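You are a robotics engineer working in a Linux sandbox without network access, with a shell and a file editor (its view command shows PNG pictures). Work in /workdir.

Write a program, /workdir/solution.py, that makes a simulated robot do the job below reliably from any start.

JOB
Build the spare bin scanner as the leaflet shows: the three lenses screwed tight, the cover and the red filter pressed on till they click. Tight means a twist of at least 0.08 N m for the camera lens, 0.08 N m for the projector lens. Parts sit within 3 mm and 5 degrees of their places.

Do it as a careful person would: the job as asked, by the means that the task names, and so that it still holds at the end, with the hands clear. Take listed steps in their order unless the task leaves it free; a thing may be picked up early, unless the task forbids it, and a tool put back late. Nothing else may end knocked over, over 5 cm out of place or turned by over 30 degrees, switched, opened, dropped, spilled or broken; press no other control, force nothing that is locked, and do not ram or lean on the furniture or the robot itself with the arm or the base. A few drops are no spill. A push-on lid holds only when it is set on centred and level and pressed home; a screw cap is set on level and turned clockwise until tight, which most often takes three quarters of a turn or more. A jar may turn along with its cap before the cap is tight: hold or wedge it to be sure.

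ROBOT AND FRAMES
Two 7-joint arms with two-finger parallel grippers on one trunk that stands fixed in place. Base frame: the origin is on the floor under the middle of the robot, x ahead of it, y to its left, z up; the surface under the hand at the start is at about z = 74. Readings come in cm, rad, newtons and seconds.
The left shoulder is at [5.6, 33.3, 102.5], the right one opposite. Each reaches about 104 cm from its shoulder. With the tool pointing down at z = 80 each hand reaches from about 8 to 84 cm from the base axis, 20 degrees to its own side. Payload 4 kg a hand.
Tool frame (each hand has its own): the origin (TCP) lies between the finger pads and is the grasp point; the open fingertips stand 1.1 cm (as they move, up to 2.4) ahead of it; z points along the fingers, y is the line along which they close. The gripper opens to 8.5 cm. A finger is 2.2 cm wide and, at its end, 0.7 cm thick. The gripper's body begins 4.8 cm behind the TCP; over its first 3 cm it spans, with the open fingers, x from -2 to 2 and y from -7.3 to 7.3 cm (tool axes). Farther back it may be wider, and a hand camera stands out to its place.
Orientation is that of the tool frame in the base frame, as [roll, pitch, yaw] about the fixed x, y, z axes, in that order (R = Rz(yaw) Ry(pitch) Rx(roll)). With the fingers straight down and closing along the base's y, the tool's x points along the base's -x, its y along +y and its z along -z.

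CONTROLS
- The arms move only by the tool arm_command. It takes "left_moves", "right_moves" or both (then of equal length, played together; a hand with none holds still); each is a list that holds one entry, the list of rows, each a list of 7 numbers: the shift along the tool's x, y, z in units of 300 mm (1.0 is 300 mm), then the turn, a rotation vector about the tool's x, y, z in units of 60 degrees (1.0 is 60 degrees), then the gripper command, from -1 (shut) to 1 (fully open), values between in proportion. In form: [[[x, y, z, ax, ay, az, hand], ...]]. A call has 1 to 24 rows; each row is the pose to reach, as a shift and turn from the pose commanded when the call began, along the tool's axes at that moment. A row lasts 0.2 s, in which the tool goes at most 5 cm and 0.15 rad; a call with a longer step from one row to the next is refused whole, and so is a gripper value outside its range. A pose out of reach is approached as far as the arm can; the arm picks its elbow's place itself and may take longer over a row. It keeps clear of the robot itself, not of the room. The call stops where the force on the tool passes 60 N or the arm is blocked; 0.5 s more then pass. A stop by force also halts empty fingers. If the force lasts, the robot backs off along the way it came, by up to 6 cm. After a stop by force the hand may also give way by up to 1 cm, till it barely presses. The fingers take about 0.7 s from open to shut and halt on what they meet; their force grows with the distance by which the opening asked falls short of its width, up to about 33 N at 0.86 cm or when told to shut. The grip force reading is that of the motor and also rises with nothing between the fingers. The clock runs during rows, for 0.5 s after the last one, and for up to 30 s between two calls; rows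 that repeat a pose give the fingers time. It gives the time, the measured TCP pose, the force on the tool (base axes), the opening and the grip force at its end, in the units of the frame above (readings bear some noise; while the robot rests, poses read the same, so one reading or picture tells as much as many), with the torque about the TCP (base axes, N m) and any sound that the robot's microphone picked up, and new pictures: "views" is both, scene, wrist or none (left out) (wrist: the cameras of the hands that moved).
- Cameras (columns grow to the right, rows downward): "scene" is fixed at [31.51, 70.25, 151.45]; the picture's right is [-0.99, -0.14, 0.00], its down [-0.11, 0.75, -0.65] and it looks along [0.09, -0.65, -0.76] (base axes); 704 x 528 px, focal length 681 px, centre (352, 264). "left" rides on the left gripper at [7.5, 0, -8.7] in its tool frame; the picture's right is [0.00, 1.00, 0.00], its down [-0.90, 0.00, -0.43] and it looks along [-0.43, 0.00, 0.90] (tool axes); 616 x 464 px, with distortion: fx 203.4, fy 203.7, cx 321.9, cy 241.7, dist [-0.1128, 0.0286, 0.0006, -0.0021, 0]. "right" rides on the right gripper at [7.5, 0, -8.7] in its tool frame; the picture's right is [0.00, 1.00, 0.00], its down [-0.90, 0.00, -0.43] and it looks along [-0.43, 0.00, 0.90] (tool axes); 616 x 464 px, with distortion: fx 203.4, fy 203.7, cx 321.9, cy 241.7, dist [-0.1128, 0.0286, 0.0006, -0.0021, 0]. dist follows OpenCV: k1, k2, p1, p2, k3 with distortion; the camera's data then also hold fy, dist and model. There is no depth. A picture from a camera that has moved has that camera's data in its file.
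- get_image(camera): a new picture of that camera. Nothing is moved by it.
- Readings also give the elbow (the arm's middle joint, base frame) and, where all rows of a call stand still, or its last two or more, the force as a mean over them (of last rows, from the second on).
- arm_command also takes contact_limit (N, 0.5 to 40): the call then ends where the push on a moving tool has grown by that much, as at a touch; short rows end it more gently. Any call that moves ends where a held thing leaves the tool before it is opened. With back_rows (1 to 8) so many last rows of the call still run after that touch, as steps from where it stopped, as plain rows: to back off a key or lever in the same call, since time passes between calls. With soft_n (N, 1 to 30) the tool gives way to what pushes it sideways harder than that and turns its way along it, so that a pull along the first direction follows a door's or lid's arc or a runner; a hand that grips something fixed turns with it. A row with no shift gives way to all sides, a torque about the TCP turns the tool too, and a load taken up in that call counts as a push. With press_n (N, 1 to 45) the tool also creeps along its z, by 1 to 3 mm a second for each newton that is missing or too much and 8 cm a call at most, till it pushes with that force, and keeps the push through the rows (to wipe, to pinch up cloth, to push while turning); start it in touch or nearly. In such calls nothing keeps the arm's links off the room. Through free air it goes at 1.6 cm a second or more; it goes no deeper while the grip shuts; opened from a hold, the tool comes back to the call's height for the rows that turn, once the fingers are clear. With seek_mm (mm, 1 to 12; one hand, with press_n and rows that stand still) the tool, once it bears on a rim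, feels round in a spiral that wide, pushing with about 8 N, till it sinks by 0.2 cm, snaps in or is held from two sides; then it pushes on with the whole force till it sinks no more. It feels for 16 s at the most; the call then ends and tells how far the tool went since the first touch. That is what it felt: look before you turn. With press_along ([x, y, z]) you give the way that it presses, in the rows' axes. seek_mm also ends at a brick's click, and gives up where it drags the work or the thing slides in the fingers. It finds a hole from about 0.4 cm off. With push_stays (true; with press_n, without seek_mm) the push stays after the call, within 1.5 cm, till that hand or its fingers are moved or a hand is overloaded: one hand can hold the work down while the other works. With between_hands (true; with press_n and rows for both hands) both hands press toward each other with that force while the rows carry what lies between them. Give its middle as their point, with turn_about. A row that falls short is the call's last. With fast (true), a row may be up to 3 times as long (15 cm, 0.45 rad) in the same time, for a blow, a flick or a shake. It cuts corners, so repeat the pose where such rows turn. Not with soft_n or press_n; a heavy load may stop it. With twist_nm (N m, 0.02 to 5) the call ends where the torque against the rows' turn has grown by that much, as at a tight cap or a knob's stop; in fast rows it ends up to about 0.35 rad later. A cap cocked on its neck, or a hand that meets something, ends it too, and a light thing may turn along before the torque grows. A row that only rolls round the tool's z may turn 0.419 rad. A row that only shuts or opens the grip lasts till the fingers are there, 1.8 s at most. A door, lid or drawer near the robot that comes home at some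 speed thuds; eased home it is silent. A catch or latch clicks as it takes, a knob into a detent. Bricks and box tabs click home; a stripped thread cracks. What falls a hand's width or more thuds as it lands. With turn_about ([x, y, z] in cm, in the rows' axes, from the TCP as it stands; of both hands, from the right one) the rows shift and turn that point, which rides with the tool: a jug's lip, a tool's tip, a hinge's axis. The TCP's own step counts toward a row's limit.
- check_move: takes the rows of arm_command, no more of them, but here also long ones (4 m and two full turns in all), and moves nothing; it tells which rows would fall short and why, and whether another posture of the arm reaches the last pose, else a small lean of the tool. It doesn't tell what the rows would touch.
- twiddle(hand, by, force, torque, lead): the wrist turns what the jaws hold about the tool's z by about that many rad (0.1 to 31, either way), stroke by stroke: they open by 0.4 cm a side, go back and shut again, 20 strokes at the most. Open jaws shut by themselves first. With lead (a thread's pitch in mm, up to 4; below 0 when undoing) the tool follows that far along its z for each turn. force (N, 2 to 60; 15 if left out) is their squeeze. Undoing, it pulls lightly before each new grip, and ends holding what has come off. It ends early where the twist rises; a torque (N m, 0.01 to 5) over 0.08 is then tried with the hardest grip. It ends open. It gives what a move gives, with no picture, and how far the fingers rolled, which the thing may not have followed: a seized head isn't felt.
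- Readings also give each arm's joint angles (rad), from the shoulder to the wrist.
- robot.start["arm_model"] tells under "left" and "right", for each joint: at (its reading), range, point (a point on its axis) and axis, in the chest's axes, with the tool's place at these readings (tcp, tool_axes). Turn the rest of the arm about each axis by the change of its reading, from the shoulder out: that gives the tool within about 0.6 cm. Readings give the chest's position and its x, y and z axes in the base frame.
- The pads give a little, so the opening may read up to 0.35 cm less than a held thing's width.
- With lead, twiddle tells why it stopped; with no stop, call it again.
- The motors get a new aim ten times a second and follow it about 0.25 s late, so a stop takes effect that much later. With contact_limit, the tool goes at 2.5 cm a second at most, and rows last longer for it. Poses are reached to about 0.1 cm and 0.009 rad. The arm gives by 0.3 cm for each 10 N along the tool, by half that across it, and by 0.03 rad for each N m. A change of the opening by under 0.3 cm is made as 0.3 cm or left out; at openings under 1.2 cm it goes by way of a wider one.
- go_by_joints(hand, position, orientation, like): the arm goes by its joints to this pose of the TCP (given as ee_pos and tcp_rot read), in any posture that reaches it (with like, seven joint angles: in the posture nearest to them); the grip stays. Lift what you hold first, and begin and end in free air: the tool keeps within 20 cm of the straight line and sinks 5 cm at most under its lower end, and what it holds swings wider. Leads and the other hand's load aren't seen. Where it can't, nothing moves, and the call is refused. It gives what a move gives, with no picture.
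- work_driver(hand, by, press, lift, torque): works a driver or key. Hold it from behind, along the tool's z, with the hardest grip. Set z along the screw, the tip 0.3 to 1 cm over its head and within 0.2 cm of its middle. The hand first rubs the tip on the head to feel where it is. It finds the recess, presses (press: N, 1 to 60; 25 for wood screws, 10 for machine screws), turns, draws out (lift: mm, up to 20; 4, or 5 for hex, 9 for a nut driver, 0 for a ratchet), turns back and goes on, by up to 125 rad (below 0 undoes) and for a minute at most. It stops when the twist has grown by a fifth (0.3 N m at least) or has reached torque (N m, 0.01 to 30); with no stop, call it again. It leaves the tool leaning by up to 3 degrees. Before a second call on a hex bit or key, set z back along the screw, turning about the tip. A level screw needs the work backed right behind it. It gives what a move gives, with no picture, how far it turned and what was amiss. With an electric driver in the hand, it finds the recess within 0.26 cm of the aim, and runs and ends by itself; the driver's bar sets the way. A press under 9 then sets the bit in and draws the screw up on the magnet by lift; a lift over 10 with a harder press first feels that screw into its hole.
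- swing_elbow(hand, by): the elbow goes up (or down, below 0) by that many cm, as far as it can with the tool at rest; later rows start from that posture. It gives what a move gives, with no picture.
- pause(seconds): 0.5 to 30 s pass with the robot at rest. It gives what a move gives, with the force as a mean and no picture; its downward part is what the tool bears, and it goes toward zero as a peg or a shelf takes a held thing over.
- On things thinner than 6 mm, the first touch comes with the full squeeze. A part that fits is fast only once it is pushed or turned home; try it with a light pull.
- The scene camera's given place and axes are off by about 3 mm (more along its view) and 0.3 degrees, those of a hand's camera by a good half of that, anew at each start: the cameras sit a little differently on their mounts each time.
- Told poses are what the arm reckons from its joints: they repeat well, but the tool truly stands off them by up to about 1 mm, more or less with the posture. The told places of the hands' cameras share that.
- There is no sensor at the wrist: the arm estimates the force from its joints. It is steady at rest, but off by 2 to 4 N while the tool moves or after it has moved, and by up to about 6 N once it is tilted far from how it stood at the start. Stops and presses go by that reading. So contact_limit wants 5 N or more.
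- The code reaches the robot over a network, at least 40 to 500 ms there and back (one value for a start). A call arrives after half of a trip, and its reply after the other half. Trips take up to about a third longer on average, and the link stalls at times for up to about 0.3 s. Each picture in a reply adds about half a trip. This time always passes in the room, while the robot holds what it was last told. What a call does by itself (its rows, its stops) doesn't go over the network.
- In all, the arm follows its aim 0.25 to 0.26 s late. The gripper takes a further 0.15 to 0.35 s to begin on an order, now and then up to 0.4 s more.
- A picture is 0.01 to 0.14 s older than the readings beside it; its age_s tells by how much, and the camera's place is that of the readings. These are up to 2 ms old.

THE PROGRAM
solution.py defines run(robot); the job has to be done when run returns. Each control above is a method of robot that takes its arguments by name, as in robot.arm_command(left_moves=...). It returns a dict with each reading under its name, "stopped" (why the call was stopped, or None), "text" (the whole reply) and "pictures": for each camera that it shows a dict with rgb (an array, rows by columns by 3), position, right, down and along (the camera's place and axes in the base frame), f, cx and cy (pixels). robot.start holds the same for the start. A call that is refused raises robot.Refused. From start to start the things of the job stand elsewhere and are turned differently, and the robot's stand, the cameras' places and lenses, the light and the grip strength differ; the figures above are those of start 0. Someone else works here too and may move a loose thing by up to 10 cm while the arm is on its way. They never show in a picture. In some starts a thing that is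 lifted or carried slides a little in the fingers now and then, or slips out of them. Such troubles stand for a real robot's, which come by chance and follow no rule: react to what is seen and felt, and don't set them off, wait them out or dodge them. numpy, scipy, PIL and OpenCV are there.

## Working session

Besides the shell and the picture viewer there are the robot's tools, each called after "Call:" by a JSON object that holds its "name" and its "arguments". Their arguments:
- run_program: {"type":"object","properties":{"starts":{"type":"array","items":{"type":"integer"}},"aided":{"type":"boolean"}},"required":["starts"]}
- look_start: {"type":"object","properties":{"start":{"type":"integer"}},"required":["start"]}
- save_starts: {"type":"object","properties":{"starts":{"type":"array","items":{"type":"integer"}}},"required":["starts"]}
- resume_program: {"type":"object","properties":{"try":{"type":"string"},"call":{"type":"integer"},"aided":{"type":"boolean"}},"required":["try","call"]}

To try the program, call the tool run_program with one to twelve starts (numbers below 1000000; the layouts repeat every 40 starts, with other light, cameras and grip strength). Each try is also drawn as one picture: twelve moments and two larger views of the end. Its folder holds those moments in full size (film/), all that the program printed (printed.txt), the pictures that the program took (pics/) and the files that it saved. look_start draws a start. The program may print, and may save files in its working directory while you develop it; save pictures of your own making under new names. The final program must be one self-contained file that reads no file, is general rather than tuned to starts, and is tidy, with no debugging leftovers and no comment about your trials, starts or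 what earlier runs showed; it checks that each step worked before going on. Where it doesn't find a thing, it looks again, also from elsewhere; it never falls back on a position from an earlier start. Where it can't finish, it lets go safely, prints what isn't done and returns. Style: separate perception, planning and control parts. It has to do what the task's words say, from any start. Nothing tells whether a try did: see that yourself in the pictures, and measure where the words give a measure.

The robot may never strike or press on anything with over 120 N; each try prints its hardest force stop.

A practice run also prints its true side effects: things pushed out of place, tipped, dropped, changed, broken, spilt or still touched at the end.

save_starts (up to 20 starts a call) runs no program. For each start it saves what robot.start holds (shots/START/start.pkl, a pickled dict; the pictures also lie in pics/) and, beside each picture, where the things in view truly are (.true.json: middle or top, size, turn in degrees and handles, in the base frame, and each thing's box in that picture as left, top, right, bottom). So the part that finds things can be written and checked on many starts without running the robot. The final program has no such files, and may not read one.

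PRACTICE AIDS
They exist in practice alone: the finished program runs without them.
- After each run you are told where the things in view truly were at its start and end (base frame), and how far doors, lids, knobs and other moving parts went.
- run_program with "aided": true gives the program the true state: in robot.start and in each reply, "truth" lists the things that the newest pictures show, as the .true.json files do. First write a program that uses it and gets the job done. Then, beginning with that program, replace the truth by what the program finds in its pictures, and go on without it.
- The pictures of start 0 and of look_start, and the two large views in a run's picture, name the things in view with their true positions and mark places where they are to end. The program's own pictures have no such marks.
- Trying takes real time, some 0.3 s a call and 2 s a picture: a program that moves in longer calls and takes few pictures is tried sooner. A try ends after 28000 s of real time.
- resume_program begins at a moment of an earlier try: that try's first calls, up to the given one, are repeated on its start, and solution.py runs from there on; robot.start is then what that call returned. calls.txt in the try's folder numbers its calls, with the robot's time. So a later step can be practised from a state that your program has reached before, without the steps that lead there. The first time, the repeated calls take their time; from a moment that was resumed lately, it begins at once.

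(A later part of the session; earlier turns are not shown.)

```bash
cd /workdir && cat src/50_reach.py src/55_grasps.py
```

```text
# ======================================================================
# Planning: where a hand can go
# ======================================================================

DOWN = pose(turn=(0, np.pi, 0))                 # fingers down, camera toward the robot
CLUTTER = Thing(Shape('clutter', 2.0).solid((0, -90, TABLE_TOP), (110, 90, 79.0)), pose())      # room for any loose part


def tool_down(at, roll, lean=(0, 0, 0)):
    return pose(at, lean) @ pose(turn=np.multiply.outer(roll, UP)) @ DOWN


def lean_of(tools):
    return np.arccos(np.clip(-tools[..., 2, 2], -1, 1))


def backed(tools, by):
    return tools @ pose((0, 0, -by))


class Kinematics:
    """An arm with its elbow up."""

    EASY = np.array([(-2.4, 2.4), (-0.3, 1.9), (-1, 1), (0.45, 2.46), (-1.6, 1.6), (0.15, 1.9), (-2.55, 2.55)])

    def __init__(self, model, chest):
        self.at, self.points = np.array(model['at']), apply(chest, model['point'])
        self.axes = unit(np.array(model['axis']) @ chest[:3, :3].T)
        tool = pose(model['tcp'])
        tool[:3, :3] = np.transpose(model['tool_axes'])
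        self.tool, self.shoulder = chest @ tool, self.points[1]
        self.sign = np.sign(self.shoulder[1])

    def bearing(self, points):
        away = np.asarray(points) - self.shoulder
        return np.arctan2(away[..., 1], away[..., 0])

    def forward(self, joints):
        T, points, axes = np.tile(np.eye(4), (len(joints), 1, 1)), [], []
        for point, axis, turn in zip(self.points, self.axes, (joints - self.at).T):
            points.append(T[:, :3, :3] @ point + T[:, :3, 3])
            axes.append(T[:, :3, :3] @ axis)
            T = T @ pose(point, np.outer(turn, axis)) @ pose(-point)
        return T @ self.tool, np.stack(points, 1), np.stack(axes, 1)

    def solve(self, tools):
        """Joint angles for a stack of tool poses, and how far (rad) they stay inside their easy ranges."""
        joints, free = np.tile([0, 0.5, 0, 1.6, 0, 1.05, 0.0], (len(tools), 1)), [0, 1, 3, 4, 5]
        joints[:, 0] = self.axes[0, 2] * self.bearing(backed(tools, 31)[:, :3, 3])
        for _ in range(12):
            T, points, axes = self.forward(joints)
            miss = np.c_[tools[:, :3, 3] - T[:, :3, 3], 30 * (tools[:, :3, 2] - T[:, :3, 2])]
            rates = np.concatenate([np.cross(axes, T[:, None, :3, 3] - points), 30 * np.cross(axes, T[:, None, :3, 2])], -1)
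            rates = rates[:, free]
            step = np.linalg.solve(rates @ np.swapaxes(rates, 1, 2) + 2 * np.eye(5), rates @ miss[..., None])[..., 0]
            joints[:, free] += step / np.maximum(np.abs(step).max(1, keepdims=True) / 0.4, 1)
        joints[:, 6] = yaw_of(inverse(T) @ tools) * np.sign(np.sum(axes[:, 6] * T[:, :3, 2], 1))
        ease = np.minimum(joints - self.EASY[:, 0], self.EASY[:, 1] - joints).min(1)
        outward = np.minimum(tools[:, 1, 3] * self.sign, points[:, 5, 1] * self.sign)
        ease = np.minimum(ease, (outward + 30) / 60)            # the other arm waits on the far side
        return joints, np.where(length(miss) < 0.2, ease, -1.0)

    def ease(self, tools):
        return self.solve(tools)[1]


@lru_cache(maxsize=None)
def hand_points(opening):
    """Points on the hand's surface, and the margin that each wants."""
    boxes = finger_boxes(opening) + HAND_BOXES
    grades = [(0.55, 0.1), (0.9, 0.15), (1.3, 0.3), (1.3, 0.3), (2.0, 0.4)] * 2 + [(2.5, 0.7), (5.0, 1.5), (2.0, 0.7), (4.0, 1.2)]
    points, margins = [], []
    for (lo, hi), (step, margin) in zip(boxes, grades):
        filled = lattice(lo, hi, step)
        points.append(filled[box_clearance(filled, lo, hi) > -0.01])
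        margins += [margin] * len(points[-1])
    return np.vstack(points), np.array(margins)


def room(tools, opening, things, load=None):
    """The spare room (cm, 3 at most) round a hand and its load at a stack of poses."""
    points, margins = hand_points(round(float(opening), 1))
    if load is not None:
        skin = load.shape.skin[::1 + len(load.shape.skin) // 250]
        points, margins = np.vstack([points, apply(load.pose, skin)]), np.r_[margins, np.zeros(len(skin))]
    cloud = apply(tools, points).astype(np.float32)
    least = cloud[..., 2] - TABLE_TOP
    for thing in things:
        corners = apply(thing.pose, thing.shape.corners)
        lo, hi = corners.min(0) - 3.5, corners.max(0) + 3.5
        near = (cloud[..., 2] < hi[2]) & (cloud[..., 0] > lo[0]) & (cloud[..., 0] < hi[0])
        near &= (cloud[..., 1] > lo[1]) & (cloud[..., 1] < hi[1])
        least[near] = np.minimum(least[near], thing.clearance(cloud[near]))
    return np.minimum((least - margins).min(-1), 3.0)


def straight(start, goal, pace):
    """Poses along the straight way to a goal, one for each row of a command."""
    turn = turn_between(start, goal)
    count = int(max(distance(start, goal) / pace, length(turn) / 0.13)) + 1
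    share = np.arange(1, count + 1)[:, None] / count
    return shifted(turned(np.tile(start, (count, 1, 1)), share * turn), share * (goal - start)[:3, 3])


def swing(arm, start, goal, pace):
    """Poses from start to goal that pass round the shoulder and roll the way that the wrist allows."""
    leans = [turn_onto(-UP, T[:3, 2]) if lean_of(T) > 1e-4 else np.zeros(3) for T in (start, goal)]
    rolls = [yaw_of(pose(turn=-lean) @ T @ DOWN) for lean, T in zip(leans, (start, goal))]
    ends = np.array([start[:3, 3], goal[:3, 3]])
    nearest = min(length((ends - arm.shoulder)[:, :2]).min(), 33.0)
    short, ways = wrap(rolls[1] - rolls[0]), []
    for roll in (short, short - np.copysign(2 * np.pi, short)):
        count = int(max(1.1 * distance(start, goal) / pace, (abs(roll) + length(leans[1] - leans[0])) / 0.14)) + 1
        share = np.arange(1, count + 1)[:, None] / count
        at = ends[0] + share * (ends[1] - ends[0])
        away = (at - arm.shoulder) * (1, 1, 0)
        at += unit(away) * np.maximum(nearest - length(away), 0)[:, None]
        poses = tool_down(at, rolls[0] + share[:, 0] * roll, leans[0] + share * (leans[1] - leans[0]))
        if np.abs(np.diff(arm.solve(np.concatenate([start[None], poses]))[0][:, 6])).max() < np.pi:
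            return poses
        ways.append(poses)
    return ways[0]


def route(arm, start, goal, opening, things, load=None, pace=4.4):
    """A way up, across and down that is as low as it can be while clear of all things."""
    best, best_room = None, -np.inf
    lowest = min(start[2, 3], goal[2, 3])
    for height in lowest + np.array([0, 2, 4, 6, 9, 13, 18]):
        top, over = (shifted(T, UP * max(height - T[2, 3], 0)) for T in (start, goal))
        across = swing(arm, top, over, pace)
        spare = room(swing(arm, top, over, 1.5) if len(across) < 8 else across, opening, things + [CLUTTER], load).min()
        if spare > best_room + 0.2:
            rise = [straight(start, top, pace), top[None]] if distance(start, top) > 0.1 else []
            fall = [over[None], straight(over, goal, 2.5)] if distance(over, goal) > 0.1 else []
            best, best_room = np.concatenate(rise + [across] + fall), spare
        if spare > 1.8:
            break
    return best


def within_reach(arm, tools):
    """Tool poses moved toward or away from the shoulder to where the arm gets with ease."""
    away = (tools[:, :3, 3] - arm.shoulder) * (1, 1, 0)
    return shifted(tools, unit(away) * (np.clip(length(away), 28, 68) - length(away))[:, None])


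def viewpoints(arm, point, opening, things, load=None, height=12.0):
    """Tool poses from which the camera sees a point well, each from another side."""
    rolls = np.arange(12) * np.pi / 6
    for lift in (0, 4, 9):
        tools = within_reach(arm, tool_down(np.asarray(point) + UP * (height + lift), rolls) @ pose((-1.5, 0, 0)))
        good = (arm.ease(tools) > 0.02) & (room(tools, opening, things + [CLUTTER], load) > 1.0)
        if good.sum() >= 5:
            break
    return tools[good]


def spread_out(arm, start, tools, count):
    """A few of the tool poses, about a quarter of a roll apart, in the order of the least rolling."""
    if len(tools) <= count:
        return tools
    wrist = arm.solve(np.concatenate([start[None], tools]))[0][:, 6]
    now, wrist = wrist[0], wrist[1:]
    span = min(1.6 * (count - 1), np.ptp(wrist))
    middle = np.clip(now, wrist.min() + span / 2, wrist.max() - span / 2)
    wanted = middle + np.linspace(-span, span, count) / 2 * (1 if now < middle else -1)
    return tools[list(dict.fromkeys(np.abs(wrist - wanted[:, None]).argmin(1)))]


# ======================================================================
# Planning: grasps and moves
# ======================================================================

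# Widths along the part's x and y (None: not gripped that way), height of the grip's middle,
# and how far the fingertips may reach past it; the first reach is the deepest one that lets the part be fitted.
GRIPS = {
    CAMERA_MODULE: ((2.9, 2.9), 1.5, (0.0, 0.6)),
    PROJECTOR_MODULE: ((4.4, 3.6), 1.5, (0.0, 0.6)),
    HEAT_SINK: ((2.4, 4.0), 1.4, (-0.1, 0.5)),
    GREEN_CARD: ((0.4, None), 1.5, (0.0, -0.4)),
    BLUE_CARD: ((0.4, None), 1.5, (0.0, -0.4)),
    CAMERA_LENS: ((3.0, 3.0), 1.85, (0.5, 0.0)),
    PROJECTOR_LENS: ((3.4, 3.4), 1.9, (0.5, 0.0)),
    FILTER: ((3.5, 3.5), 0.65, (0.35, 0.1, -0.1)),
    COVER: ((None, 5.6), 1.5, (0.2,)),
}
HOVER = 5.5                                     # the hand stops this far from a grasp to look
SLACK = 0.9                                     # the fingers open this much wider than a part to leave it
STROKE = 2.6                                    # how far the wrist rolls in a stroke on a lens
STEEPEST = 47 * DEG                             # lean of a hand that sets a part down


@dataclass
class Grasp:
    """A way to hold a part, and (once tried out at a place) with which hand and how well."""
    hold: np.ndarray                            # the part's pose in the tool frame
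    width: float
    fitting: bool                               # along the part's axis, as fitting it needs
    merit: float = 0.0
    side: str = None
    opening: float = 0.0

    def tool(self, poses):
        return poses @ inverse(self.hold)


@dataclass
class Move:
    part: Thing
    grasp: Grasp
    target: np.ndarray                          # the part's pose at the end
    final: bool                                 # to its seat, not to a stop on the way


@lru_cache(maxsize=None)
def grasps_of(shape):
    widths, height, reaches = GRIPS[shape]
    steps, out = np.arange(-12, 12) * 15 * DEG, []
    spins = steps[::6] if shape.symmetry else steps[::2]
    offsets = (0, -2.5, 2.5) if shape is COVER else (0, -0.6, 0.6) if shape.symmetry else (0,)
    for spin, pitch, reach, offset in itertools.product(spins, [0] if shape is COVER else steps, reaches, offsets):
        width = widths[int(abs(np.cos(spin)) > 0.5)]
        if width and not (offset and pitch):
            tool = pose(UP * height, UP * spin) @ pose(turn=(0, pitch, 0)) @ DOWN @ pose((offset, 0, reach - fingertip(width)))
            fitting = pitch == 0 and reach <= reaches[0]
            merit = 0.6 * reach - 0.3 * (offset != 0) - (0.2 if shape is HEAT_SINK and width < 3 else 0)
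            out.append(Grasp(inverse(tool), width, fitting, merit))
    if shape is not COVER and widths[0] > 1:    # by its two ends
        for spin, flip, reach in itertools.product(steps, (1, -1), (0.0, 0.6)):
            tool = pose(shape.middle, UP * spin) @ pose(turn=(flip * np.pi / 2, 0, 0))
            tool = tool @ pose((0, 0, reach - fingertip(shape.size[2])))
            out.append(Grasp(inverse(tool), shape.size[2], False, 0.6 * reach - 0.5))
    return out


def resting_turn(shape, grasp, upright):
    """The turn in which a held part comes to rest, upright or else on its side, under the least lean of the hand."""
    back = -grasp.hold[2, :3] * (1, 1, 0) + (1e-3, 0, 0)
    if shape.symmetry:
        back = back * (np.abs(back) == np.abs(back).max())
    return pose() if upright else pose(turn=turn_onto(unit(back), UP))


def standing_on(shape, turns, spots):
    """Poses with these turns whose middles are over the spots and whose lowest points are on them."""
    corners = apply(turns, shape.corners)
    foot = np.c_[apply(turns, [shape.middle])[:, 0, :2], corners[..., 2].min(1)]
    return shifted(turns, spots - foot)


class Planner:
    """Chooses how to get a part to its seat: straight there, or by way of standing it up somewhere."""

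    def __init__(self, arms):
        self.arms = arms                        # kinematics by side
        self.busy = None                        # the side that is at work
        self.failed = []                        # sides and tool poses that came to nothing

    def plan(self, part, seats, things):
        """The next move for a part; seats are the poses that it may end in, the better ones first."""
        part.pose = facing_its_lean(part)
        return self.direct(part, seats, things) or self.stand_up(part, seats, things) or self.lay_out(part, things)

    def doubt(self, side, tools):
        near = [(distance(tools, tool) < 2) & (length(turn_between(tools, tool)) < 0.3)
                for which, tool in self.failed if which == side]
        return 0.8 * np.sum(near, axis=0)

    def picks(self, part, things, wanted):
        """Those of the wanted grasps with which a hand can take a part where it is, the best first."""
        grasps = list(filter(wanted, grasps_of(part.shape)))
        tools = part.pose @ inverse(np.array([grasp.hold for grasp in grasps]))
        keep = lean_of(tools) < 62 * DEG
        grasps, tools, out = list(itertools.compress(grasps, keep)), tools[keep], []
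        if not grasps:
            return out
        ease = {side: np.minimum(arm.ease(tools), arm.ease(backed(tools, HOVER))) for side, arm in self.arms.items()}
        handy = {side: 2 * np.minimum(ease[side], 0.3) + 0.1 * (side == self.busy) - self.doubt(side, tools)
                 + 0.02 * min(part.middle[1] * arm.sign, 0) for side, arm in self.arms.items()}
        widths = np.array([grasp.width for grasp in grasps])
        for width in np.unique(widths):
            rows = np.flatnonzero((widths == width) & (np.max(list(ease.values()), axis=0) > 0))
            shut = np.minimum(room(tools[rows], width, things), room(shifted(tools[rows], 3 * UP), width, things))
            rows, shut = rows[shut > 0], shut[shut > 0]
            for slack in (2.0, 1.3, 0.8):
                opening = max(width + slack, 1.3)
                spare = np.min([room(backed(tools[rows], by), opening, things) for by in (0, 2, HOVER)] + [shut], axis=0)
                done = spare > (0 if slack < 1 else np.minimum(0.25, shut - 0.01))
                for i, free in zip(rows[done], spare[done]):
                    merit = grasps[i].merit + 1.5 * min(free, 0.3 if part.shape is FILTER else 0.6) + 0.3 * slack
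                    out += [replace(grasps[i], side=side, opening=opening, merit=merit - 0.4 * lean_of(tools[i]) + handy[side][i])
                            for side in ease if ease[side][i] > 0]
                rows, shut = rows[~done], shut[~done]
        return sorted(out, key=lambda grasp: -grasp.merit)

    def drops(self, grasp, targets, things, rolls=(0,)):
        """How well a hand with this grasp can leave its part at each of a stack of poses; -inf where it can't."""
        arm, tools = self.arms[grasp.side], grasp.tool(targets)
        ease = np.min([arm.ease(shifted(tools, HOVER * UP))] + [arm.ease(tools @ pose(turn=UP * roll)) for roll in rolls], 0)
        merit, tools = np.full(len(tools), -np.inf), tools[ease > 0]
        opening = max(grasp.width + SLACK, 1.3)
        spare = np.min([room(tools, grasp.width, things), room(backed(tools, 2.5), opening, things)]
                       + [room(tools @ pose(turn=UP * roll), opening, things) for roll in rolls], 0)
        good = 2 * np.minimum(ease[ease > 0], 0.4) + np.minimum(spare, 0.6) - self.doubt(grasp.side, tools)
        merit[ease > 0] = np.where(spare > 0, good, -np.inf)
        return merit

    def roll_needed(self, part, grasp, targets):
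        wrist = self.arms[grasp.side].solve(grasp.tool(np.concatenate([part.pose[None], targets])))[0][:, 6]
        return np.abs(wrist[1:] - wrist[0])

    def to_seat(self, part, grasps, seats, things):
        """The best move to a seat with one of these grasps."""
        best, best_merit = None, -np.inf
        rolls = np.linspace(0, STROKE, 5) if part.shape in LENSES else (0,)
        for grasp in grasps:
            total = grasp.merit + self.drops(grasp, seats, things, rolls) - 0.08 * self.roll_needed(part, grasp, seats)
            if part.shape in CARDS:
                total[1:] -= 3                  # a card keeps its face toward the same end
            if total.max() > best_merit:
                best, best_merit = Move(part, grasp, seats[total.argmax()], True), total.max()
        return best

    def direct(self, part, seats, things):
        picks = self.picks(part, things, lambda grasp: grasp.fitting)
        tries = 8 if part.shape.symmetry else 2
        return self.to_seat(part, [grasp for side in self.arms for grasp in [g for g in picks if g.side == side][:tries]],
                            seats, things)

    def stand_up(self, part, seats, things):
        """A move that leaves the part upright on a free spot from which it can go to its seat."""
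        picks = self.picks(part, things, lambda grasp: lean_of(inverse(grasp.hold)) < STEEPEST)
        return self.stop_over(part, picks, things, True, lambda there: self.direct(there, seats, things))

    def lay_out(self, part, things):
        """A move that leaves the part on its side on a free spot where it can be stood up."""
        def open_to_stand_up(there):
            there.pose = facing_its_lean(there)
            return self.picks(there, things, lambda grasp: lean_of(inverse(grasp.hold)) < STEEPEST
                              and abs(grasp.tool(there.pose)[2, 1]) < 0.3)

        if part.shape is COVER:
            return None
        return self.stop_over(part, self.picks(part, things, lambda grasp: True), things, False, open_to_stand_up)

    def stop_over(self, part, picks, things, upright, leads_on=lambda there: True):
        """A move with one of these grasps to a free spot."""
        spots, options = free_spots(things, part.middle, part.shape), []
        spins = pose(turn=np.outer(np.arange(12) * np.pi / 6, UP))
        if part.shape is COVER:
            spins = pose(turn=np.outer(yaw_of(part.pose) + np.arange(2) * np.pi, UP))
        for grasp in varied(picks, 8) if len(spots) and part.shape not in CARDS else []:
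            turns = spins @ resting_turn(part.shape, grasp, upright)
            lean = lean_of(grasp.tool(turns[0]))
            if lean < STEEPEST + 10 * DEG:
                targets = standing_on(part.shape, np.tile(turns, (len(spots), 1, 1)), np.repeat(spots[:, :3], len(turns), 0))
                total = grasp.merit + self.drops(grasp, shifted(targets, 0.25 * UP), things) - 0.5 * lean
                total += np.repeat(spots[:, 3], len(turns)) - 0.08 * self.roll_needed(part, grasp, targets)
                options += [(total[i], grasp, targets[i]) for i in np.flatnonzero(np.isfinite(total))]
        tried = []
        for _, grasp, target in sorted(options, key=lambda option: -option[0]):
            there = Thing(part.shape, target)
            if len(tried) < 24 and not any(alike(there, other) for other in tried):
                tried.append(there)
                if leads_on(there):
                    return Move(part, grasp, target, False)
        return None

    def set_aside(self, part, picks, things):
        return self.stop_over(part, picks, things, True) or self.stop_over(part, picks, things, False)

    def clear_way(self, part, seats, things, movable):
        """A move that takes away a loose neighbour which keeps the hands from a part or from its seat."""
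        def nearness(other):
            return min(other.clearance(part.middle), other.clearance(seats[0, :3, 3]))

        for other in sorted(movable, key=nearness)[:3]:
            rest = [thing for thing in things if thing is not other]
            if nearness(other) < 10 and self.plan(part, seats, rest):
                other.pose = facing_its_lean(other)
                move = self.set_aside(other, self.picks(other, rest + [part], lambda grasp: True), rest + [part])
                if move:
                    return move
        return None


def alike(one, other):
    return length(one.middle - other.middle) < 1 and one.pose[:3, 2] @ other.pose[:3, 2] > 0.95


def varied(picks, count):
    """The best grasps, with no more than two from the same hand and direction."""
    chosen = []
    for grasp in picks:
        if sum(other.side == grasp.side and length(turn_between(other.hold, grasp.hold)) < 0.2 for other in chosen) < 2:
            chosen.append(grasp)
        if len(chosen) == 2 * count:
            break
    return chosen


def facing_its_lean(part):
    """A part's pose; that of a round one is spun about its axis so that its y is level."""
    if part.shape.symmetry or abs(part.pose[2, 2]) > np.cos(DEG):
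        return part.pose
    return part.pose @ pose(turn=UP * np.arctan2(part.pose[2, 1], part.pose[2, 0]))


def free_spots(things, near, shape, count=6):
    """Level places with room round them for a part: rows of x, y, z and merit."""
    board = next(thing for thing in things if thing.shape is BOARD)
    points = apply(board.pose, lattice((-46, -12, 0), (46, 14, 0), 2.0))
    heights = ground_under(points[:, None] + lattice((-3, -3, 0), (3, 3, 0), 1.5), things)
    points[:, 2] = heights[:, 0]
    points = points[(np.ptp(heights, axis=1) < 0.01) & (points[:, 2] < BOARD_TOP + 0.01)]
    along = lattice((-12, 0, 0), (12, 0, 0), 3.0) @ board.pose[:3, :3].T if shape is COVER else np.zeros((1, 3))
    spare = np.min([thing.clearance(points[:, None] + along + UP * 0.5).min(1) for thing in things if thing is not board], 0)
    merit = np.where(spare > 3.5, 0.2 * np.minimum(spare, 7.5) - 0.01 * length(points - near), -np.inf)
    merit -= 0.04 * np.maximum(38 - points[:, 0], 0) + 0.02 * np.maximum(np.abs(points[:, 1]) - 18, 0)
    chosen = []
    while len(chosen) < count and merit.max() > -np.inf:
        chosen.append(np.r_[points[merit.argmax()], merit.max()])
        merit[length(points - chosen[-1][:3]) < 9] = -np.inf
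    return np.reshape(chosen, (-1, 4))
```

```bash
cd /workdir && cat src/60_control.py; cat tools/probe.py tools/guard.py tools/lib.py tools/build.sh
```

```text
# ======================================================================
# Control: one hand
# ======================================================================

class Setback(Exception):
    """Something did not go as planned."""


class Lost(Setback):
    """A part is not where it should be; it was last known at this place."""

    def __init__(self, why, place):
        super().__init__(why)
        self.place = place


class Hand:
    def __init__(self, robot, side, readings):
        self.robot, self.side, self.readings = robot, side, readings
        chest = pose(readings['chest position'])
        chest[:3, :3] = np.transpose(readings['chest axes'])
        self.arm, self.camera = Kinematics(readings['arm_model'][side], chest), Camera()
        self.aim, self.opening = self.tool, FULL_OPENING        # as last commanded
        self.load, self.width = None, 0.0                       # the held part, in the tool frame

    @property
    def tool(self):
        turn = Rotation.from_euler('xyz', self.readings[f'{self.side}_tcp_rot']).as_rotvec()
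        return pose(self.readings[f'{self.side}_ee_pos'], turn)

    @property
    def gap(self):
        return self.readings[f'{self.side}_finger_gap']

    @property
    def held(self):
        """The pose of the held part."""
        return self.tool @ self.load.pose

    def view(self, reply):
        return View(reply['pictures'][self.side], self.tool, self.gap, self.camera)

    def call(self, control, **arguments):
        try:
            reply = getattr(self.robot, control)(**arguments)
        except self.robot.Refused as refusal:
            raise Setback(f'{control} was refused: {refusal}') from refusal
        self.readings.update(reply)
        return reply

    def command(self, poses, **options):
        """One call that takes the tool through these poses."""
        steps = inverse(self.aim) @ poses
        grip = np.full(len(poses), np.clip(2 * self.opening / FULL_OPENING - 1, -1, 1))
        rows = np.c_[steps[:, :3, 3] / 30, rotation_vector(steps[:, :3, :3]) / (60 * DEG), grip]
        reply = self.call('arm_command', **{f'{self.side}_moves': [rows.tolist()]}, **options)
        self.aim = poses[-1] if not reply['stopped'] and self.is_at(poses[-1], 0.18, 0.016) else self.tool
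        if self.load and self.gap < max(self.width - 1.2, 0.1):
            lost = Lost(f'the {self.load.shape.name} slipped out of the fingers', apply(self.held, self.load.shape.middle))
            self.load = None
            raise lost
        return reply

    def is_at(self, goal, within, angle):
        return distance(self.tool, goal) < within and length(turn_between(self.tool, goal)) < angle

    def still(self, rows, **options):
        return self.command(np.tile(self.aim, (rows, 1, 1)), **options)

    def follow(self, poses, look=False):
        """Moves through free air; with look, gives the view from the end."""
        poses = np.concatenate([poses, poses[-1:]]) if look else poses
        for chunk in np.array_split(poses, -(-len(poses) // 20)):
            last = look and len(poses) == len(chunk)
            poses = poses[len(chunk):]
            reply = self.command(chunk, **({'views': 'wrist'} if last else {}))
            if reply['stopped']:
                raise Setback(reply['stopped'])
            if not self.is_at(chunk[-1], 3.0, 0.12):
                raise Setback(f'the {self.side} hand did not get where it was sent')
        return self.view(reply) if look else None

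    def move(self, goal, look=False, pace=2.5):
        return self.follow(straight(self.aim, goal, pace), look)

    def travel(self, goal, things, look=False):
        opening = self.width if self.load else max(self.opening, self.gap)
        view = self.follow(route(self.arm, self.aim, goal, opening, things, self.load), look)
        if not self.is_at(goal, 0.6, 0.04):
            view = self.move(goal, look)
        if not self.is_at(goal, 0.6, 0.04):
            raise Setback(f'the {self.side} hand did not get where it was sent')
        return view

    def creep(self, goal, by_way_of=None, limit=8.0):
        """Moves slowly toward a pose until something is felt; gives the way that is left."""
        poses = straight(self.aim, goal, 0.5)
        if by_way_of is not None:
            poses = np.concatenate([straight(self.aim, by_way_of, 0.8), straight(by_way_of, goal, 0.5)])
        self.command(poses[:24], contact_limit=limit)
        if distance(self.tool, goal) > 0.25:                    # the force reading is rough while the arm moves
            self.command(straight(self.aim, goal, 0.3)[:24], contact_limit=limit)
        return distance(self.tool, goal)

    def settle(self, goal, points, within):
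        """Brings the tool to a pose so exactly that these points (tool frame) are nearly where they belong."""
        aim = goal
        for _ in range(6):
            wiggle = aim @ pose((0, 0, -0.4), (0, 0, 0.03))     # the arm ignores very small steps
            self.command(np.concatenate([straight(self.aim, wiggle, 1.5), aim[None]]))
            if np.abs(apply(self.tool, points) - apply(goal, points))[:, :2].max() < within:
                break
            aim = shifted(turned(self.aim, 0.8 * turn_between(self.tool, goal)), 0.8 * (goal - self.tool)[:3, 3])
        if not self.is_at(goal, 0.4, 0.04):
            raise Setback(f'the {self.side} hand did not get where it was sent')

    def press(self, force, **options):
        """Presses straight down; gives what was heard."""
        along = -self.aim[2, :3]
        reply = self.still(4, press_n=force, press_along=along.tolist(), **options)
        self.aim = shifted(self.tool, -0.05 * force * UP)       # the arm gave by so much
        return reply.get('heard')

    def set_fingers(self, opening):
        self.opening = opening
        aim = self.aim
        self.still(3)
        self.aim = aim

    def grip(self, shape, hold, width):
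        """Shuts the fingers on a part of this width."""
        self.set_fingers(0.0)
        if not -0.45 < self.gap - width < 0.6 or self.gap < 0.1:
            raise Lost(f'the fingers did not close on the {shape.name}', apply(self.tool @ hold, shape.middle))
        self.load, self.width = Thing(shape, hold), self.gap

    def let_go(self):
        self.load = None
        self.set_fingers(min(max(self.gap + SLACK, 1.3), FULL_OPENING))

    def back_off(self, by=4.0, look=False):
        goal = backed(self.tool, by)
        return self.follow(straight(self.aim, goal, 2.0), look)

    def lift(self, by, look=False):
        return self.follow(straight(self.aim, shifted(self.tool, by * UP), 1.5), look)

    def turn_screw(self, by, torque):
        """Turns what stands between the fingers; gives how far, and whether the twist was reached."""
        reply = self.call('twiddle', hand=self.side, by=by, torque=torque, lead=float(np.sign(by)), force=25)
        self.aim, self.opening, self.load = self.tool, self.gap, None
        return abs(reply.get('fingers rolled', 0.0)), 'torque asked' in (reply['stopped'] or '')

    def unwind(self, goal):
        """Goes by its joints to a pose in free air, with the elbow up."""
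        like = self.arm.solve(goal[None])[0][0]
        self.call('go_by_joints', hand=self.side, position=goal[:3, 3].tolist(), like=like.tolist(),
                  orientation=Rotation.from_matrix(goal[:3, :3]).as_euler('xyz').tolist())
        self.aim = self.tool

    def raise_elbow(self):
        if abs(self.readings[f'{self.side}_joint angles'][2]) > 0.6:
            self.call('swing_elbow', hand=self.side, by=30.0)
            self.aim = self.tool



# ---- development probes ----
np.set_printoptions(precision=2,suppress=True,linewidth=200)
_N={'camera module':CAMERA_MODULE,'projector module':PROJECTOR_MODULE,'heat sink':HEAT_SINK,'green circuit card':GREEN_CARD,'blue circuit card':BLUE_CARD,'camera lens':CAMERA_LENS,'projector lens':PROJECTOR_LENS,'lens filter':FILTER,'scanner cover':COVER,'scanner chassis':CHASSIS}
_S={'r':{}, 'n':0}
import time as _t
def _say(*a): print('   [%d t%.0f c%.0f]'%(_S['n'],_S['r'].get('time',0),_t.process_time()),*a)
def _tr(shape,at):
    shape=CHASSIS if shape is SCANNER else shape
    c=[t for t in _S['r'].get('truth',[]) if _N.get(t['name']) is shape]
    if not c: return ''
    t=min(c,key=lambda t:length(np.array(t['centre'])-at))
    return 'TRUE %s yaw %s tilt %s d %s'%(t['centre'],t.get('yaw'),t.get('tilt'),(at-np.array(t['centre']))[:2])
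def _d(t): return '%s %s yaw %.1f tilt %.0f share %.2f%s'%(t.shape.name,t.middle,yaw_of(t.pose)/DEG,tilt_of(t.pose)/DEG,t.share,' free' if t.views else '')
def _wrap(owner,name,after):
    f=getattr(owner,name) if not isinstance(owner,dict) else owner[name]
    def g(*a,**k):
        r=f(*a,**k)
        try: after(r,*a,**k)
        except Exception as e: print('probe',name,repr(e))
        return r
    owner.__setitem__(name,g) if isinstance(owner,dict) else setattr(owner,name,g)
def _call(r,h,control,**k):
    _S['r']=h.readings; _S['n']+=1
    x=[l[:200] for l in r['text'].split('\n') if not l.startswith(('left_','right_','chest','time','left joints','right joints','truth'))]
    if x or control!='arm_command': _say(h.side,control,{a:b for a,b in k.items() if a in('press_n','seek_mm','by','contact_limit')},x,h.tool[:3,3],'gap',h.gap,'q',np.array(h.readings[h.side+'_joint angles']))
_wrap(Hand,'call',_call)
_wrap(Hand,'press',lambda r,h,f,**k:_say('press',f,k,r,'tool',h.tool[:3,3],'foot',h.held[:3,3] if h.load else None,'F',h.readings[h.side+'_contact_force'],'gap',h.gap))
_wrap(Hand,'settle',lambda r,h,g,p,w:_say('settle err',(h.tool-g)[:3,3],turn_between(g,h.tool)*1000,'goal',g[:3,3]))
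_wrap(Hand,'grip',lambda r,h,s,hold,w:_say('grip',s.name,h.gap,w,'tool',h.tool[:3,3]))
_wrap(World,'search',lambda r,w,*a:[_say('loose',_d(t),_tr(t.shape,t.middle)) for t in w.loose])
_wrap(World,'study',lambda r,w,p,v:_say('study',_d(p),'->',r and _d(r),_tr(p.shape,(r or p).middle)))
_wrap(World,'find_scanner',lambda r,w,v:_say('find_scanner',r,w.scanner and _d(w.scanner)))
_wrap(World,'find_board',lambda r,w,v:_say('find_board',r,w.board and _d(w.board)))
_wrap(World,'read_marks',lambda r,w,v:_say('marks',list(w.slots.values()),_d(w.scanner),'mount',v[0].source.mount[:3,3],rotation_vector(v[0].source.mount[:3,:3])*1000))
_wrap(World,'check_scanner',lambda r,w,v,l=None:_say('check_scanner',r,_d(w.scanner),_tr(CHASSIS,w.scanner.middle)))
_wrap(World,'check_part',lambda r,w,p,v:len(v)==1 and _say('check_part',r,_d(p),_tr(p.shape,p.middle)))
_last={}
_wrap(globals(),'closer_fit',lambda r,*a:_last.update(fit=r))
_wrap(World,'shows_seated',lambda r,w,s,seat,v:_say('seated',r,s.name,'share %.2f'%_last['fit'][1],'off',(inverse(w.scanner.pose@seat)@_last['fit'][0])[:3,3],_tr(s,apply(w.scanner.pose@seat,s.middle))))
_wrap(globals(),'in_hand',lambda r,l,v:_say('in_hand',l.shape.name,'share %.2f'%r.share,'shift',(r.pose-l.pose)[:3,3],'turn',turn_between(l.pose,r.pose)/DEG,'z %.2f'%apply(v.tool@r.pose,l.shape.middle)[2],_tr(l.shape,apply(v.tool@r.pose,l.shape.middle))))
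def _take(f):
    def g(j,m):
        tp,tt=m.grasp.tool(m.part.pose),m.grasp.tool(m.target)
        _say('PLAN',_d(m.part),m.grasp.side,'final' if m.final else 'via %s tilt %.0f'%(m.target[:3,3].round(0),tilt_of(m.target)/DEG),'lean %.0f->%.0f'%(lean_of(tp)/DEG,lean_of(tt)/DEG),'w %.1f/%.1f'%(m.grasp.width,m.grasp.opening),'merit %.2f'%m.grasp.merit)
        return f(j,m)
    return g
Job.take=_take(Job.take)
MAX_CALLS=700; MAX_WALL=2100

# ---- development harness ----
import time as _time, pickle as _pickle, signal as _signal, traceback as _tb
class _Stop(BaseException): pass
class _Guard:
    def __init__(s,robot,max_calls,max_wall):
        s._r=robot; s.start=robot.start; s.Refused=robot.Refused; s.log=[]; s.t0=_time.time(); s.mc=max_calls; s.mw=max_wall; s.wall=0
        s.log.append(('start',{},s._strip(robot.start),0,0))
    def _strip(s,o):
        o=dict(o)
        if o.get('pictures'):
            o['pictures']={c:{**{k:v for k,v in p.items() if k!='rgb'},'hash':int(p['rgb'][::7,::7].astype('int64').sum())} for c,p in o['pictures'].items()}
        return o
    def __getattr__(s,name):
        f=getattr(s._r,name)
        def call(**k):
            t=_time.time()
            if len(s.log)>s.mc or t-s.t0>s.mw: raise _Stop()
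            o=f(**k); s.wall+=_time.time()-t
            s.log.append((name,k,s._strip(o),t-s.t0,_time.time()-t)); return o
        return call
_inner=run
def run(robot):
    g=_Guard(robot,MAX_CALLS,MAX_WALL)
    def alarm(*a): raise _Stop()
    try: _signal.signal(_signal.SIGALRM,alarm); _signal.alarm(int(MAX_WALL+60))
    except Exception: pass
    try: _inner(g)
    except _Stop: print('WATCHDOG'); _tb.print_exc(limit=-6)
    except Exception: print('CRASH'); print(_tb.format_exc())
    finally:
        try: _signal.alarm(0)
        except Exception: pass
        _pickle.dump(g.log,open('log.pkl','wb'))
        print('wall %.0f s, in calls %.0f s, calls %d, began %.0f'%(_time.time()-g.t0,g.wall,len(g.log),g.t0%10000))
import glob,sys,pickle,time,os
os.environ['OPENBLAS_NUM_THREADS']='1'
sys.path.insert(0,'/workdir/tools')
exec(compile(''.join(open(f).read() for f in sorted(glob.glob('/workdir/src/*.py'))),'/workdir/tmp/all.py','exec'))
open('/workdir/tmp/all.py','w').write(''.join(open(f).read() for f in sorted(glob.glob('/workdir/src/*.py'))))
from data import frames
np.set_printoptions(precision=3,suppress=True,linewidth=160)
def toolpose(o,s):
    T=pose(o[s+'_ee_pos']); T[:3,:3]=Rotation.from_euler('xyz',o[s+'_tcp_rot']).as_matrix(); return T
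def loadviews(run):
    M={'left':Camera(),'right':Camera()}; out=[]
    for i,s,p,o in frames(run):
        v=View(p,toolpose(o,s),o[s+'_finger_gap'],M[s]); v.side=s; v.i=i; v.o=o; v.file=p['file']; out.append(v)
    return out,M
def truth(views,first=True):
    T={}
    for v in views:
        for t in v.o.get('truth',[]):
            if 'yaw' in t: T.setdefault(t['name'],{}).setdefault(tuple(t['centre']),t)
    return {k:list(v.values()) for k,v in T.items()}
def tpose(t): return flat_pose(*t['centre'][:2],t['foot_top_z'][0],t['yaw']*DEG)
def draw(view,things,sc=3,box=None,half=None,mask=False):
    im=view.rgb[...,::-1].copy()
    if mask: im[view.clear==0]=im[view.clear==0]//2+np.uint8([90,0,90])
    if half:
        c=view.project(apply(things[0][1],things[0][0].middle)).astype(int); c=np.clip(c,half,np.array([616,464])-half); box=(c[0]-half,c[1]-half,c[0]+half,c[1]+half)
    box=box or (0,0,616,464)
    im=cv2.resize(im[box[1]:box[3],box[0]:box[2]],None,fx=sc,fy=sc,interpolation=cv2.INTER_CUBIC)
    for sh,T in things:
        t=Traces(sh,T[None],view)
        for uv,w,s in zip(t.uv[0],t.weight[0],t.support()[0]):
            if w>0: cv2.circle(im,tuple(int(x) for x in np.round((uv-box[:2]+0.5)*sc-0.5)),1,(0,255,0) if s>0.42 else (255,0,255),-1)
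    return im
def sheet(ims,cols,f='tmp/a.png'):
    ims=list(ims)
    while len(ims)%cols: ims.append(ims[0]*0)
    cv2.imwrite(f,np.vstack([np.hstack(ims[r:r+cols]) for r in range(0,len(ims),cols)]))

RUNS=['runs/007_start%d'%i for i in(12,23,26)]+['runs/008_start%d'%i for i in(0,1,10,11,14,28)]
def prepared(run):
    V,M=loadviews(run); T=truth(V); ch=tpose(T['scanner chassis'][-1]); S=[v for v in V if v.i>0 and v.tool[2,3]>93]
    for s in M:
        M[s].grey=board_grey([v for v in S if v.side==s])
        calibrate(CHASSIS,ch,[v for v in V if v.side==s and v.i>0 and v.tool[2,3]>85.5])
    return V,T,S
NAMES={'camera module':CAMERA_MODULE,'projector module':PROJECTOR_MODULE,'heat sink':HEAT_SINK,'green circuit card':GREEN_CARD,'blue circuit card':BLUE_CARD,'camera lens':CAMERA_LENS,'projector lens':PROJECTOR_LENS,'lens filter':FILTER,'scanner cover':COVER}
#!/bin/bash
# build.sh [dev]: concatenates src into solution.py; with dev, adds probes and the watchdog
cd /workdir
cat src/*.py > solution.py
if [ "$1" = dev ]; then cat tools/probe.py tools/guard.py >> solution.py; fi
if [ -n "$2" ]; then echo "MAX_WALL=$2" >> solution.py; fi
python3 -c "import ast;ast.parse(open('solution.py').read())" && python3 -m pyflakes solution.py 2>/dev/null | head -20
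```

```bash
cd /workdir && cat src/70_job.py
```

```text
# ======================================================================
# The job
# ======================================================================

@dataclass(frozen=True)
class Step:
    """A part, and the place of its foot in the chassis."""
    shape: Shape
    along: float
    height: float
    rim: float                                  # the foot meets the rim of its seat this far above that place
    entered: float                              # and has found its way in when it is less than this far above it


STEPS = (                                       # in the leaflet's order; the marks tell the cards' slots
    Step(GREEN_CARD, None, 1.0, 1.2, 0.6),
    Step(BLUE_CARD, None, 1.0, 1.2, 0.6),
    Step(CAMERA_MODULE, -11.0, 1.0, 1.2, 0.6),
    Step(CAMERA_MODULE, 11.0, 1.0, 1.2, 0.6),
    Step(PROJECTOR_MODULE, -2.5, 1.0, 1.2, 0.6),
    Step(HEAT_SINK, 2.93, 1.0, 1.2, 0.6),
    Step(COVER, 0.0, 1.6, 0.6, 0.42),
    Step(CAMERA_LENS, -11.0, 4.25, 0.45, 0.36),
    Step(CAMERA_LENS, 11.0, 4.25, 0.45, 0.36),
    Step(PROJECTOR_LENS, -2.5, 4.25, 0.45, 0.36),
    Step(FILTER, -2.5, 7.55, 0.6, 0.42),
)
TIGHT = 0.16                                    # N m: twice what is asked
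THREAD = 19.0                                   # a lens turns about this far till it is tight
ATTEMPTS = 10                                   # moves and setbacks allowed for one step


class Job:
    def __init__(self, robot):
        readings = dict(robot.start)
        self.hands = {side: Hand(robot, side, readings) for side in ('left', 'right')}
        self.planner = Planner({side: hand.arm for side, hand in self.hands.items()})
        self.world = World([step.shape for step in STEPS], [Thing(SHOULDER, pose(hand.arm.shoulder)) for hand in self.hands.values()])
        self.first_views = [hand.view(robot.start) for hand in self.hands.values()]
        self.surveys = 0

    # ---- the hands take turns

    def use(self, side):
        """The hand on this side, once the other one is out of the way."""
        if self.planner.busy not in (None, side):
            self.park(self.hands[self.planner.busy])
        self.planner.busy = side
        return self.hands[side]

    def park(self, hand):
        sign = hand.arm.sign
        hand.travel(tool_down((36, 48 * sign, 98), sign * np.pi / 2), self.world.things())
        hand.raise_elbow()

    def look_from(self, hand, tools):
        views = []
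        for tool in tools:
            try:
                views.append(hand.travel(tool, self.world.things(), look=True))
            except Setback as setback:
                if isinstance(setback, Lost):
                    raise
                print(f'One view is left out: {setback}.')
        return views

    def look_round(self, point, count=3, height=12.0):
        """Views of a point from several sides, by the hand that is at work if it can get there."""
        busy = self.hands[self.planner.busy]
        near = point[1] * busy.arm.sign > -12 or busy.load
        hand = busy if near else self.use('left' if point[1] > 0 else 'right')
        if not hand.load:
            hand.opening = FULL_OPENING
        tools = viewpoints(hand.arm, point, hand.width if hand.load else FULL_OPENING, self.world.things(), hand.load, height)
        return self.look_from(hand, spread_out(hand.arm, hand.aim, tools, count))

    # ---- finding things

    def get_ready(self):
        """Brings both arms to an easy posture, finds the kit board and learns about the cameras."""
        for hand in sorted(self.hands.values(), key=lambda hand: -hand.tool[1, 3] * hand.arm.sign):
            hand.unwind(tool_down((42, 32 * hand.arm.sign, 100), hand.arm.sign * np.pi / 2))
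        views = self.first_views
        for x, y, z in ((42, 30, 100), (34, 26, 106), (50, 24, 108)):
            for hand in self.hands.values():
                views += self.look_from(hand, [tool_down((x, y * hand.arm.sign, z), hand.arm.sign * np.pi / 2)])
            if self.world.find_board(views):
                break
        else:
            raise Setback('the kit board was not found')
        self.park(self.hands['right'])
        views = {side: self.overview(self.use(side)) for side in self.hands}
        wide = views['left'] + views['right']
        for side, hand in self.hands.items():
            hand.camera.grey = board_grey(views[side])
        self.world.find_board(wide)
        self.world.find_surroundings(wide)
        if not self.world.find_scanner(wide):
            self.survey()
        for side in ('right', 'left'):
            self.calibrate(self.use(side), views[side])
        self.world.find_board(wide)
        self.world.search(wide, self.world.board.middle, (25, 42))

    def overview(self, hand):
        """Views of the hand's half of the table, each time from other places."""
        sign, (x, y, _) = hand.arm.sign, self.world.board.middle
        dx, dy, dz = ((0, 0, 0), (3, 6, -2), (-3, -4, -3))[self.surveys % 3]
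        places = np.array([(x + i + dx, y + (j + dy) * sign, 95 + dz) for i, j in ((-9, 34), (10, 34), (10, 12), (-9, 12))])
        hand.opening = FULL_OPENING
        return self.look_from(hand, within_reach(hand.arm, tool_down(places, sign * np.pi / 2)))

    def calibrate(self, hand, wide):
        for _ in range(2):
            scanner = self.world.scanner
            tools = viewpoints(hand.arm, scanner.middle + (0, 4 * hand.arm.sign, 0), FULL_OPENING, self.world.things(), height=11)
            close = self.look_from(hand, spread_out(hand.arm, hand.aim, tools, 3))
            if close and (self.world.check_scanner(close[-1]) or self.world.find_scanner(close[-2:])):
                scanner = self.world.scanner
                showing = [view for view in wide + close if judge(CHASSIS, scanner.pose[None], [view])[1][0] > 0.3]
                if sum(view in showing for view in close) > 1:
                    scanner.pose = calibrate(CHASSIS, scanner.pose, showing)
                    self.world.read_marks(close)
                    return
            self.survey()
        raise Setback('the chassis was not seen well enough')

    def survey(self):
        """Looks over the whole table again."""
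        self.surveys += 1
        sides = sorted(self.hands, key=lambda side: side != self.planner.busy)
        views = [view for side in sides for view in self.overview(self.use(side))]
        self.world.find_board(views)
        if not self.world.find_scanner(views) and self.world.scanner is None:
            raise Setback('the chassis was not found')
        self.world.search(views, self.world.board.middle, (28, 50))

    def search_near(self, place):
        views = self.look_round(np.r_[place[:2], BOARD_TOP + 1], height=15)
        if views:
            self.world.search(views, place, (15, 15))

    def choose_part(self, shape, seat):
        """A loose part of this shape whose pose is well known; an upright one if there is a choice."""
        for _ in range(4):
            parts = [part for part in self.world.loose if part.shape is shape]
            if not parts:
                self.survey()
                continue
            part = min(parts, key=lambda part: length(part.middle - seat[:3, 3]) + 50 * tilt_of(part.pose))
            if part.views and not any(length(view.eye - part.middle) < 24.5 and view.tool[2, 3] < 92 for view in part.views):
                place, part = part.middle, self.world.study(part, self.look_round(part.middle, 2, height=10))
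                if part is None:
                    self.search_near(place)
                    continue
            return part
        raise Setback(f'no {shape.name} was found')

    # ---- moving parts

    def take(self, move):
        """Picks a part up; false if a close look showed that the grasp needs to be planned anew."""
        hand, part, grasp = self.use(move.grasp.side), move.part, move.grasp
        things, planned = self.world.things(but=part), grasp.tool(part.pose)
        self.planner.failed.append((hand.side, planned))
        hand.opening = grasp.opening
        view = hand.travel(backed(planned, HOVER), self.world.things(), look=True)
        if not self.world.check_part(part, [view]):
            self.planner.failed.pop()
            self.world.loose.remove(part)
            raise Lost(f'the {part.shape.name} is no longer where it was', part.middle)
        tool = grasp.tool(part.pose)
        if room(tool[None], grasp.opening, things)[0] < -0.1 or length(turn_between(tool, planned)) > 0.2:
            self.planner.failed.pop()
            return False
        if hand.creep(tool, backed(tool, HOVER - 1.5)) > 0.45:
            raise Lost(f'the fingers met something on their way to the {part.shape.name}', part.middle)
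        hand.grip(part.shape, shifted(grasp.hold, (inverse(hand.tool) @ tool)[:3, 3] * (1, 0, 1)), grasp.width)
        self.planner.failed.pop()
        self.world.loose.remove(part)
        hand.lift(3.0)
        return True

    def set_down(self, hand, target):
        """Leaves the held part resting on a free spot."""
        shape = hand.load.shape
        view = hand.travel(shifted(target, 4.5 * UP) @ inverse(hand.load.pose), self.world.things(), look=True)
        hand.load = in_hand(hand.load, view)
        hand.creep(shifted(target, -0.1 * UP) @ inverse(hand.load.pose), shifted(target, 3 * UP) @ inverse(hand.load.pose), 6.0)
        self.world.loose.append(Thing(shape, shifted(target, (hand.held - target)[:3, 3] * (1, 1, 0))))
        hand.let_go()
        hand.back_off(HOVER)

    def line_up(self, hand, step, seat):
        """Holds the part over its seat (scanner frame) and looks at both; false if it has slid too far to be fitted."""
        for _ in range(4):
            over = self.world.scanner.pose @ seat
            over = shifted(over, UP * 5.0 + 7 * over[:3, 1]) if step.shape is COVER else shifted(over, UP * (step.rim + 1.8))
            view = self.approach(hand, over, look=True)
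            before, hand.load = hand.load.pose, in_hand(hand.load, view)
            grasp = Grasp(hand.load.pose, hand.width, True, side=hand.side)
            if not self.world.check_scanner(view, hand.load):
                self.world.find_scanner(self.look_round(self.world.scanner.middle, height=17))
            elif distance(before, hand.load.pose) < 0.3 and length(turn_between(before, hand.load.pose)) < 4 * DEG:
                return True
            elif not np.isfinite(self.planner.drops(grasp, (self.world.scanner.pose @ seat)[None], self.world.things())[0]):
                break
        return False

    def approach(self, hand, target, look=False):
        """Brings the held part to a pose near its seat."""
        tool = target @ inverse(hand.load.pose)
        if hand.is_at(tool, 2.5, 0.4) or length((tool - hand.aim)[:2, 3]) < 0.5 and hand.is_at(tool, 9, 0.1):
            return hand.move(tool, look, pace=1.5)
        return hand.travel(tool, self.world.things(), look)

    def insert(self, hand, step, seat):
        """Lowers the held part into its seat; false if it does not go in."""
        corners = step.shape.corners[step.shape.corners[:, 2] < 0.01]
        for attempt in range(4):
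            if not self.line_up(hand, step, seat):
                return False
            target = self.world.scanner.pose @ seat
            if step.shape is COVER:
                hand.move(shifted(target, 5.0 * UP) @ inverse(hand.load.pose))
            hand.settle(shifted(target, UP * (step.rim + 0.3)) @ inverse(hand.load.pose), apply(hand.load.pose, corners), 0.05)
            force = 10 if step.shape in (COVER, FILTER) else 7
            hand.press(force)
            if hand.held[2, 3] - target[2, 3] > step.entered and attempt:
                hand.press(force, seek_mm=4)
            if hand.held[2, 3] - target[2, 3] < step.entered:
                return True
            print(f'The {step.shape.name} did not find its seat.')
            hand.lift(5.0 if step.shape is COVER else 1.8)
        return False

    def press_home(self, hand, step, target):
        """Presses the held part on till it clicks: by the grip, or else with the fingertips on its top."""
        clicked = hand.press(24) or hand.press(29)
        hand.let_go()
        top = target[2, 3] + step.shape.size[2]
        for force in () if clicked else (30, 42):
            hand.lift(3.0)
            hand.set_fingers(2.7 if step.shape is FILTER else 0.0)
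            place = apply(target, (0, 0, 0) if step.shape is FILTER else (0.8, 0, 0))
            hand.move(tool_down((*place[:2], top + fingertip(hand.opening) + 0.7), yaw_of(hand.aim @ DOWN)))
            clicked = hand.press(force)
            if clicked:
                break
        return bool(clicked)

    def screw_tight(self, hand, step, target):
        """Turns the lens that stands in its socket till it is tight."""
        width = hand.width
        centred = tool_down(target[:3, 3] + UP * (1.55 + fingertip(width)), yaw_of(hand.aim @ DOWN))
        if length((hand.tool - centred)[:2, 3]) > 0.1 or lean_of(hand.tool) > 1.5 * DEG:
            hand.let_go()
            hand.lift(1.0)
            hand.settle(centred, [(0, 0, 2)], 0.06)
        turned_by, tight = hand.turn_screw(THREAD + 5, TIGHT)
        if not tight:
            more, tight = hand.turn_screw(THREAD, TIGHT)
            turned_by += more
        return tight and turned_by > THREAD - 5

    def fit(self, hand, step, target):
        """Fits the held part; false if it had to be put down again."""
        seat = inverse(self.world.scanner.pose) @ target
        if not self.insert(hand, step, seat):
            self.put_away(hand)
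            return False
        target, fast = self.world.scanner.pose @ seat, True
        if step.shape in LENSES:
            fast = self.screw_tight(hand, step, target)
        elif step.shape in (COVER, FILTER):
            fast = self.press_home(hand, step, target)
        else:
            hand.let_go()
        view = hand.back_off(6.5, look=True)
        hand.raise_elbow()
        there = self.world.shows_seated(step.shape, seat, [view])
        there = there or self.world.shows_seated(step.shape, seat, self.look_round(target[:3, 3], 2))
        if not there:
            raise Lost(f'the {step.shape.name} is not in its seat', target[:3, 3])
        if not fast:
            self.world.loose.append(Thing(step.shape, self.world.scanner.pose @ seat))
            raise Setback(f'the {step.shape.name} is not fast')
        self.world.note_fitted(step.shape, seat)
        return True

    def put_away(self, hand):
        """Sets the held part down on a free spot."""
        hand.lift(4.0)
        grasp = Grasp(hand.load.pose, hand.width, False, side=hand.side)
        move = self.planner.set_aside(Thing(hand.load.shape, hand.held), [grasp], self.world.things())
        if move is None:
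            raise Setback(f'there is no place to put the {hand.load.shape.name} down')
        self.set_down(hand, move.target)

    def seats(self, step):
        along = self.world.slots[step.shape] if step.along is None else step.along
        count = step.shape.symmetry or 12
        return self.world.scanner.pose @ pose((along, 0, step.height), np.outer(np.arange(count) * 2 * np.pi / count, UP))

    def advance(self, step):
        """Makes one move toward a step's end; true once the step is done."""
        busy = self.hands[self.planner.busy]
        if busy.load:
            move = self.planner.to_seat(Thing(busy.load.shape, busy.held), [Grasp(busy.load.pose, busy.width, True, side=busy.side)],
                                        self.seats(step), self.world.things()) if busy.load.shape is step.shape else None
            return self.fit(busy, step, move.target) if move else self.put_away(busy)
        part = self.choose_part(step.shape, self.seats(step)[0])
        things, seats = self.world.things(but=part), self.seats(step)
        movable = [other for other in self.world.loose if other is not part and other.shape not in CARDS]
        move = self.planner.plan(part, seats, things) or self.planner.clear_way(part, seats, things, movable)
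        if move is None:
            self.world.loose.remove(part)
            raise Lost(f'no way was found to take the {step.shape.name}', part.middle)
        if not self.take(move):
            return False
        hand = self.hands[move.grasp.side]
        return self.fit(hand, step, move.target) if move.final else self.set_down(hand, move.target)

    def recover(self, setback):
        """Gets the hand clear after a setback, and looks for what was lost."""
        hand = self.hands[self.planner.busy]
        if not hand.load and hand.opening == 0:
            hand.let_go()
        if hand.tool[2, 3] < 90:
            hand.lift(4.0) if hand.load else hand.back_off()
        hand.raise_elbow()
        if isinstance(setback, Lost):
            self.search_near(setback.place)

    def do(self, step):
        setback = None
        for _ in range(ATTEMPTS):
            try:
                if setback:
                    self.recover(setback)
                setback = None
                if self.advance(step):
                    return
            except Setback as trouble:
                print(f'Setback: {trouble}.')
                setback = trouble
        raise Setback(f'the {step.shape.name} could not be fitted')

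    def finish(self):
        """Puts down what is still held and takes the hands clear."""
        for hand in self.hands.values():
            for action in (self.put_away, self.lower_and_let_go) if hand.load else ():
                with contextlib.suppress(Setback):
                    if hand.load:
                        action(hand)
            with contextlib.suppress(Setback):
                if hand.side == self.planner.busy:
                    hand.back_off()
                    self.park(hand)

    def lower_and_let_go(self, hand):
        spots = free_spots(self.world.things(), hand.held[:3, 3], CAMERA_MODULE)
        if len(spots):
            hand.travel(shifted(hand.aim, spots[0, :3] + 6 * UP - hand.held[:3, 3]), self.world.things())
        hand.press(6)
        hand.let_go()


def run(robot):
    job, left = Job(robot), list(STEPS)
    try:
        job.get_ready()
        while left:
            job.do(left[0])
            print(f'Fitted: {left.pop(0).shape.name}.')
    except Setback as setback:
        print(f'Stopped: {setback}.')
    finally:
        job.finish()
        print('Not done: ' + ', '.join(step.shape.name for step in left) + '.' if left else 'The scanner is built.')
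```

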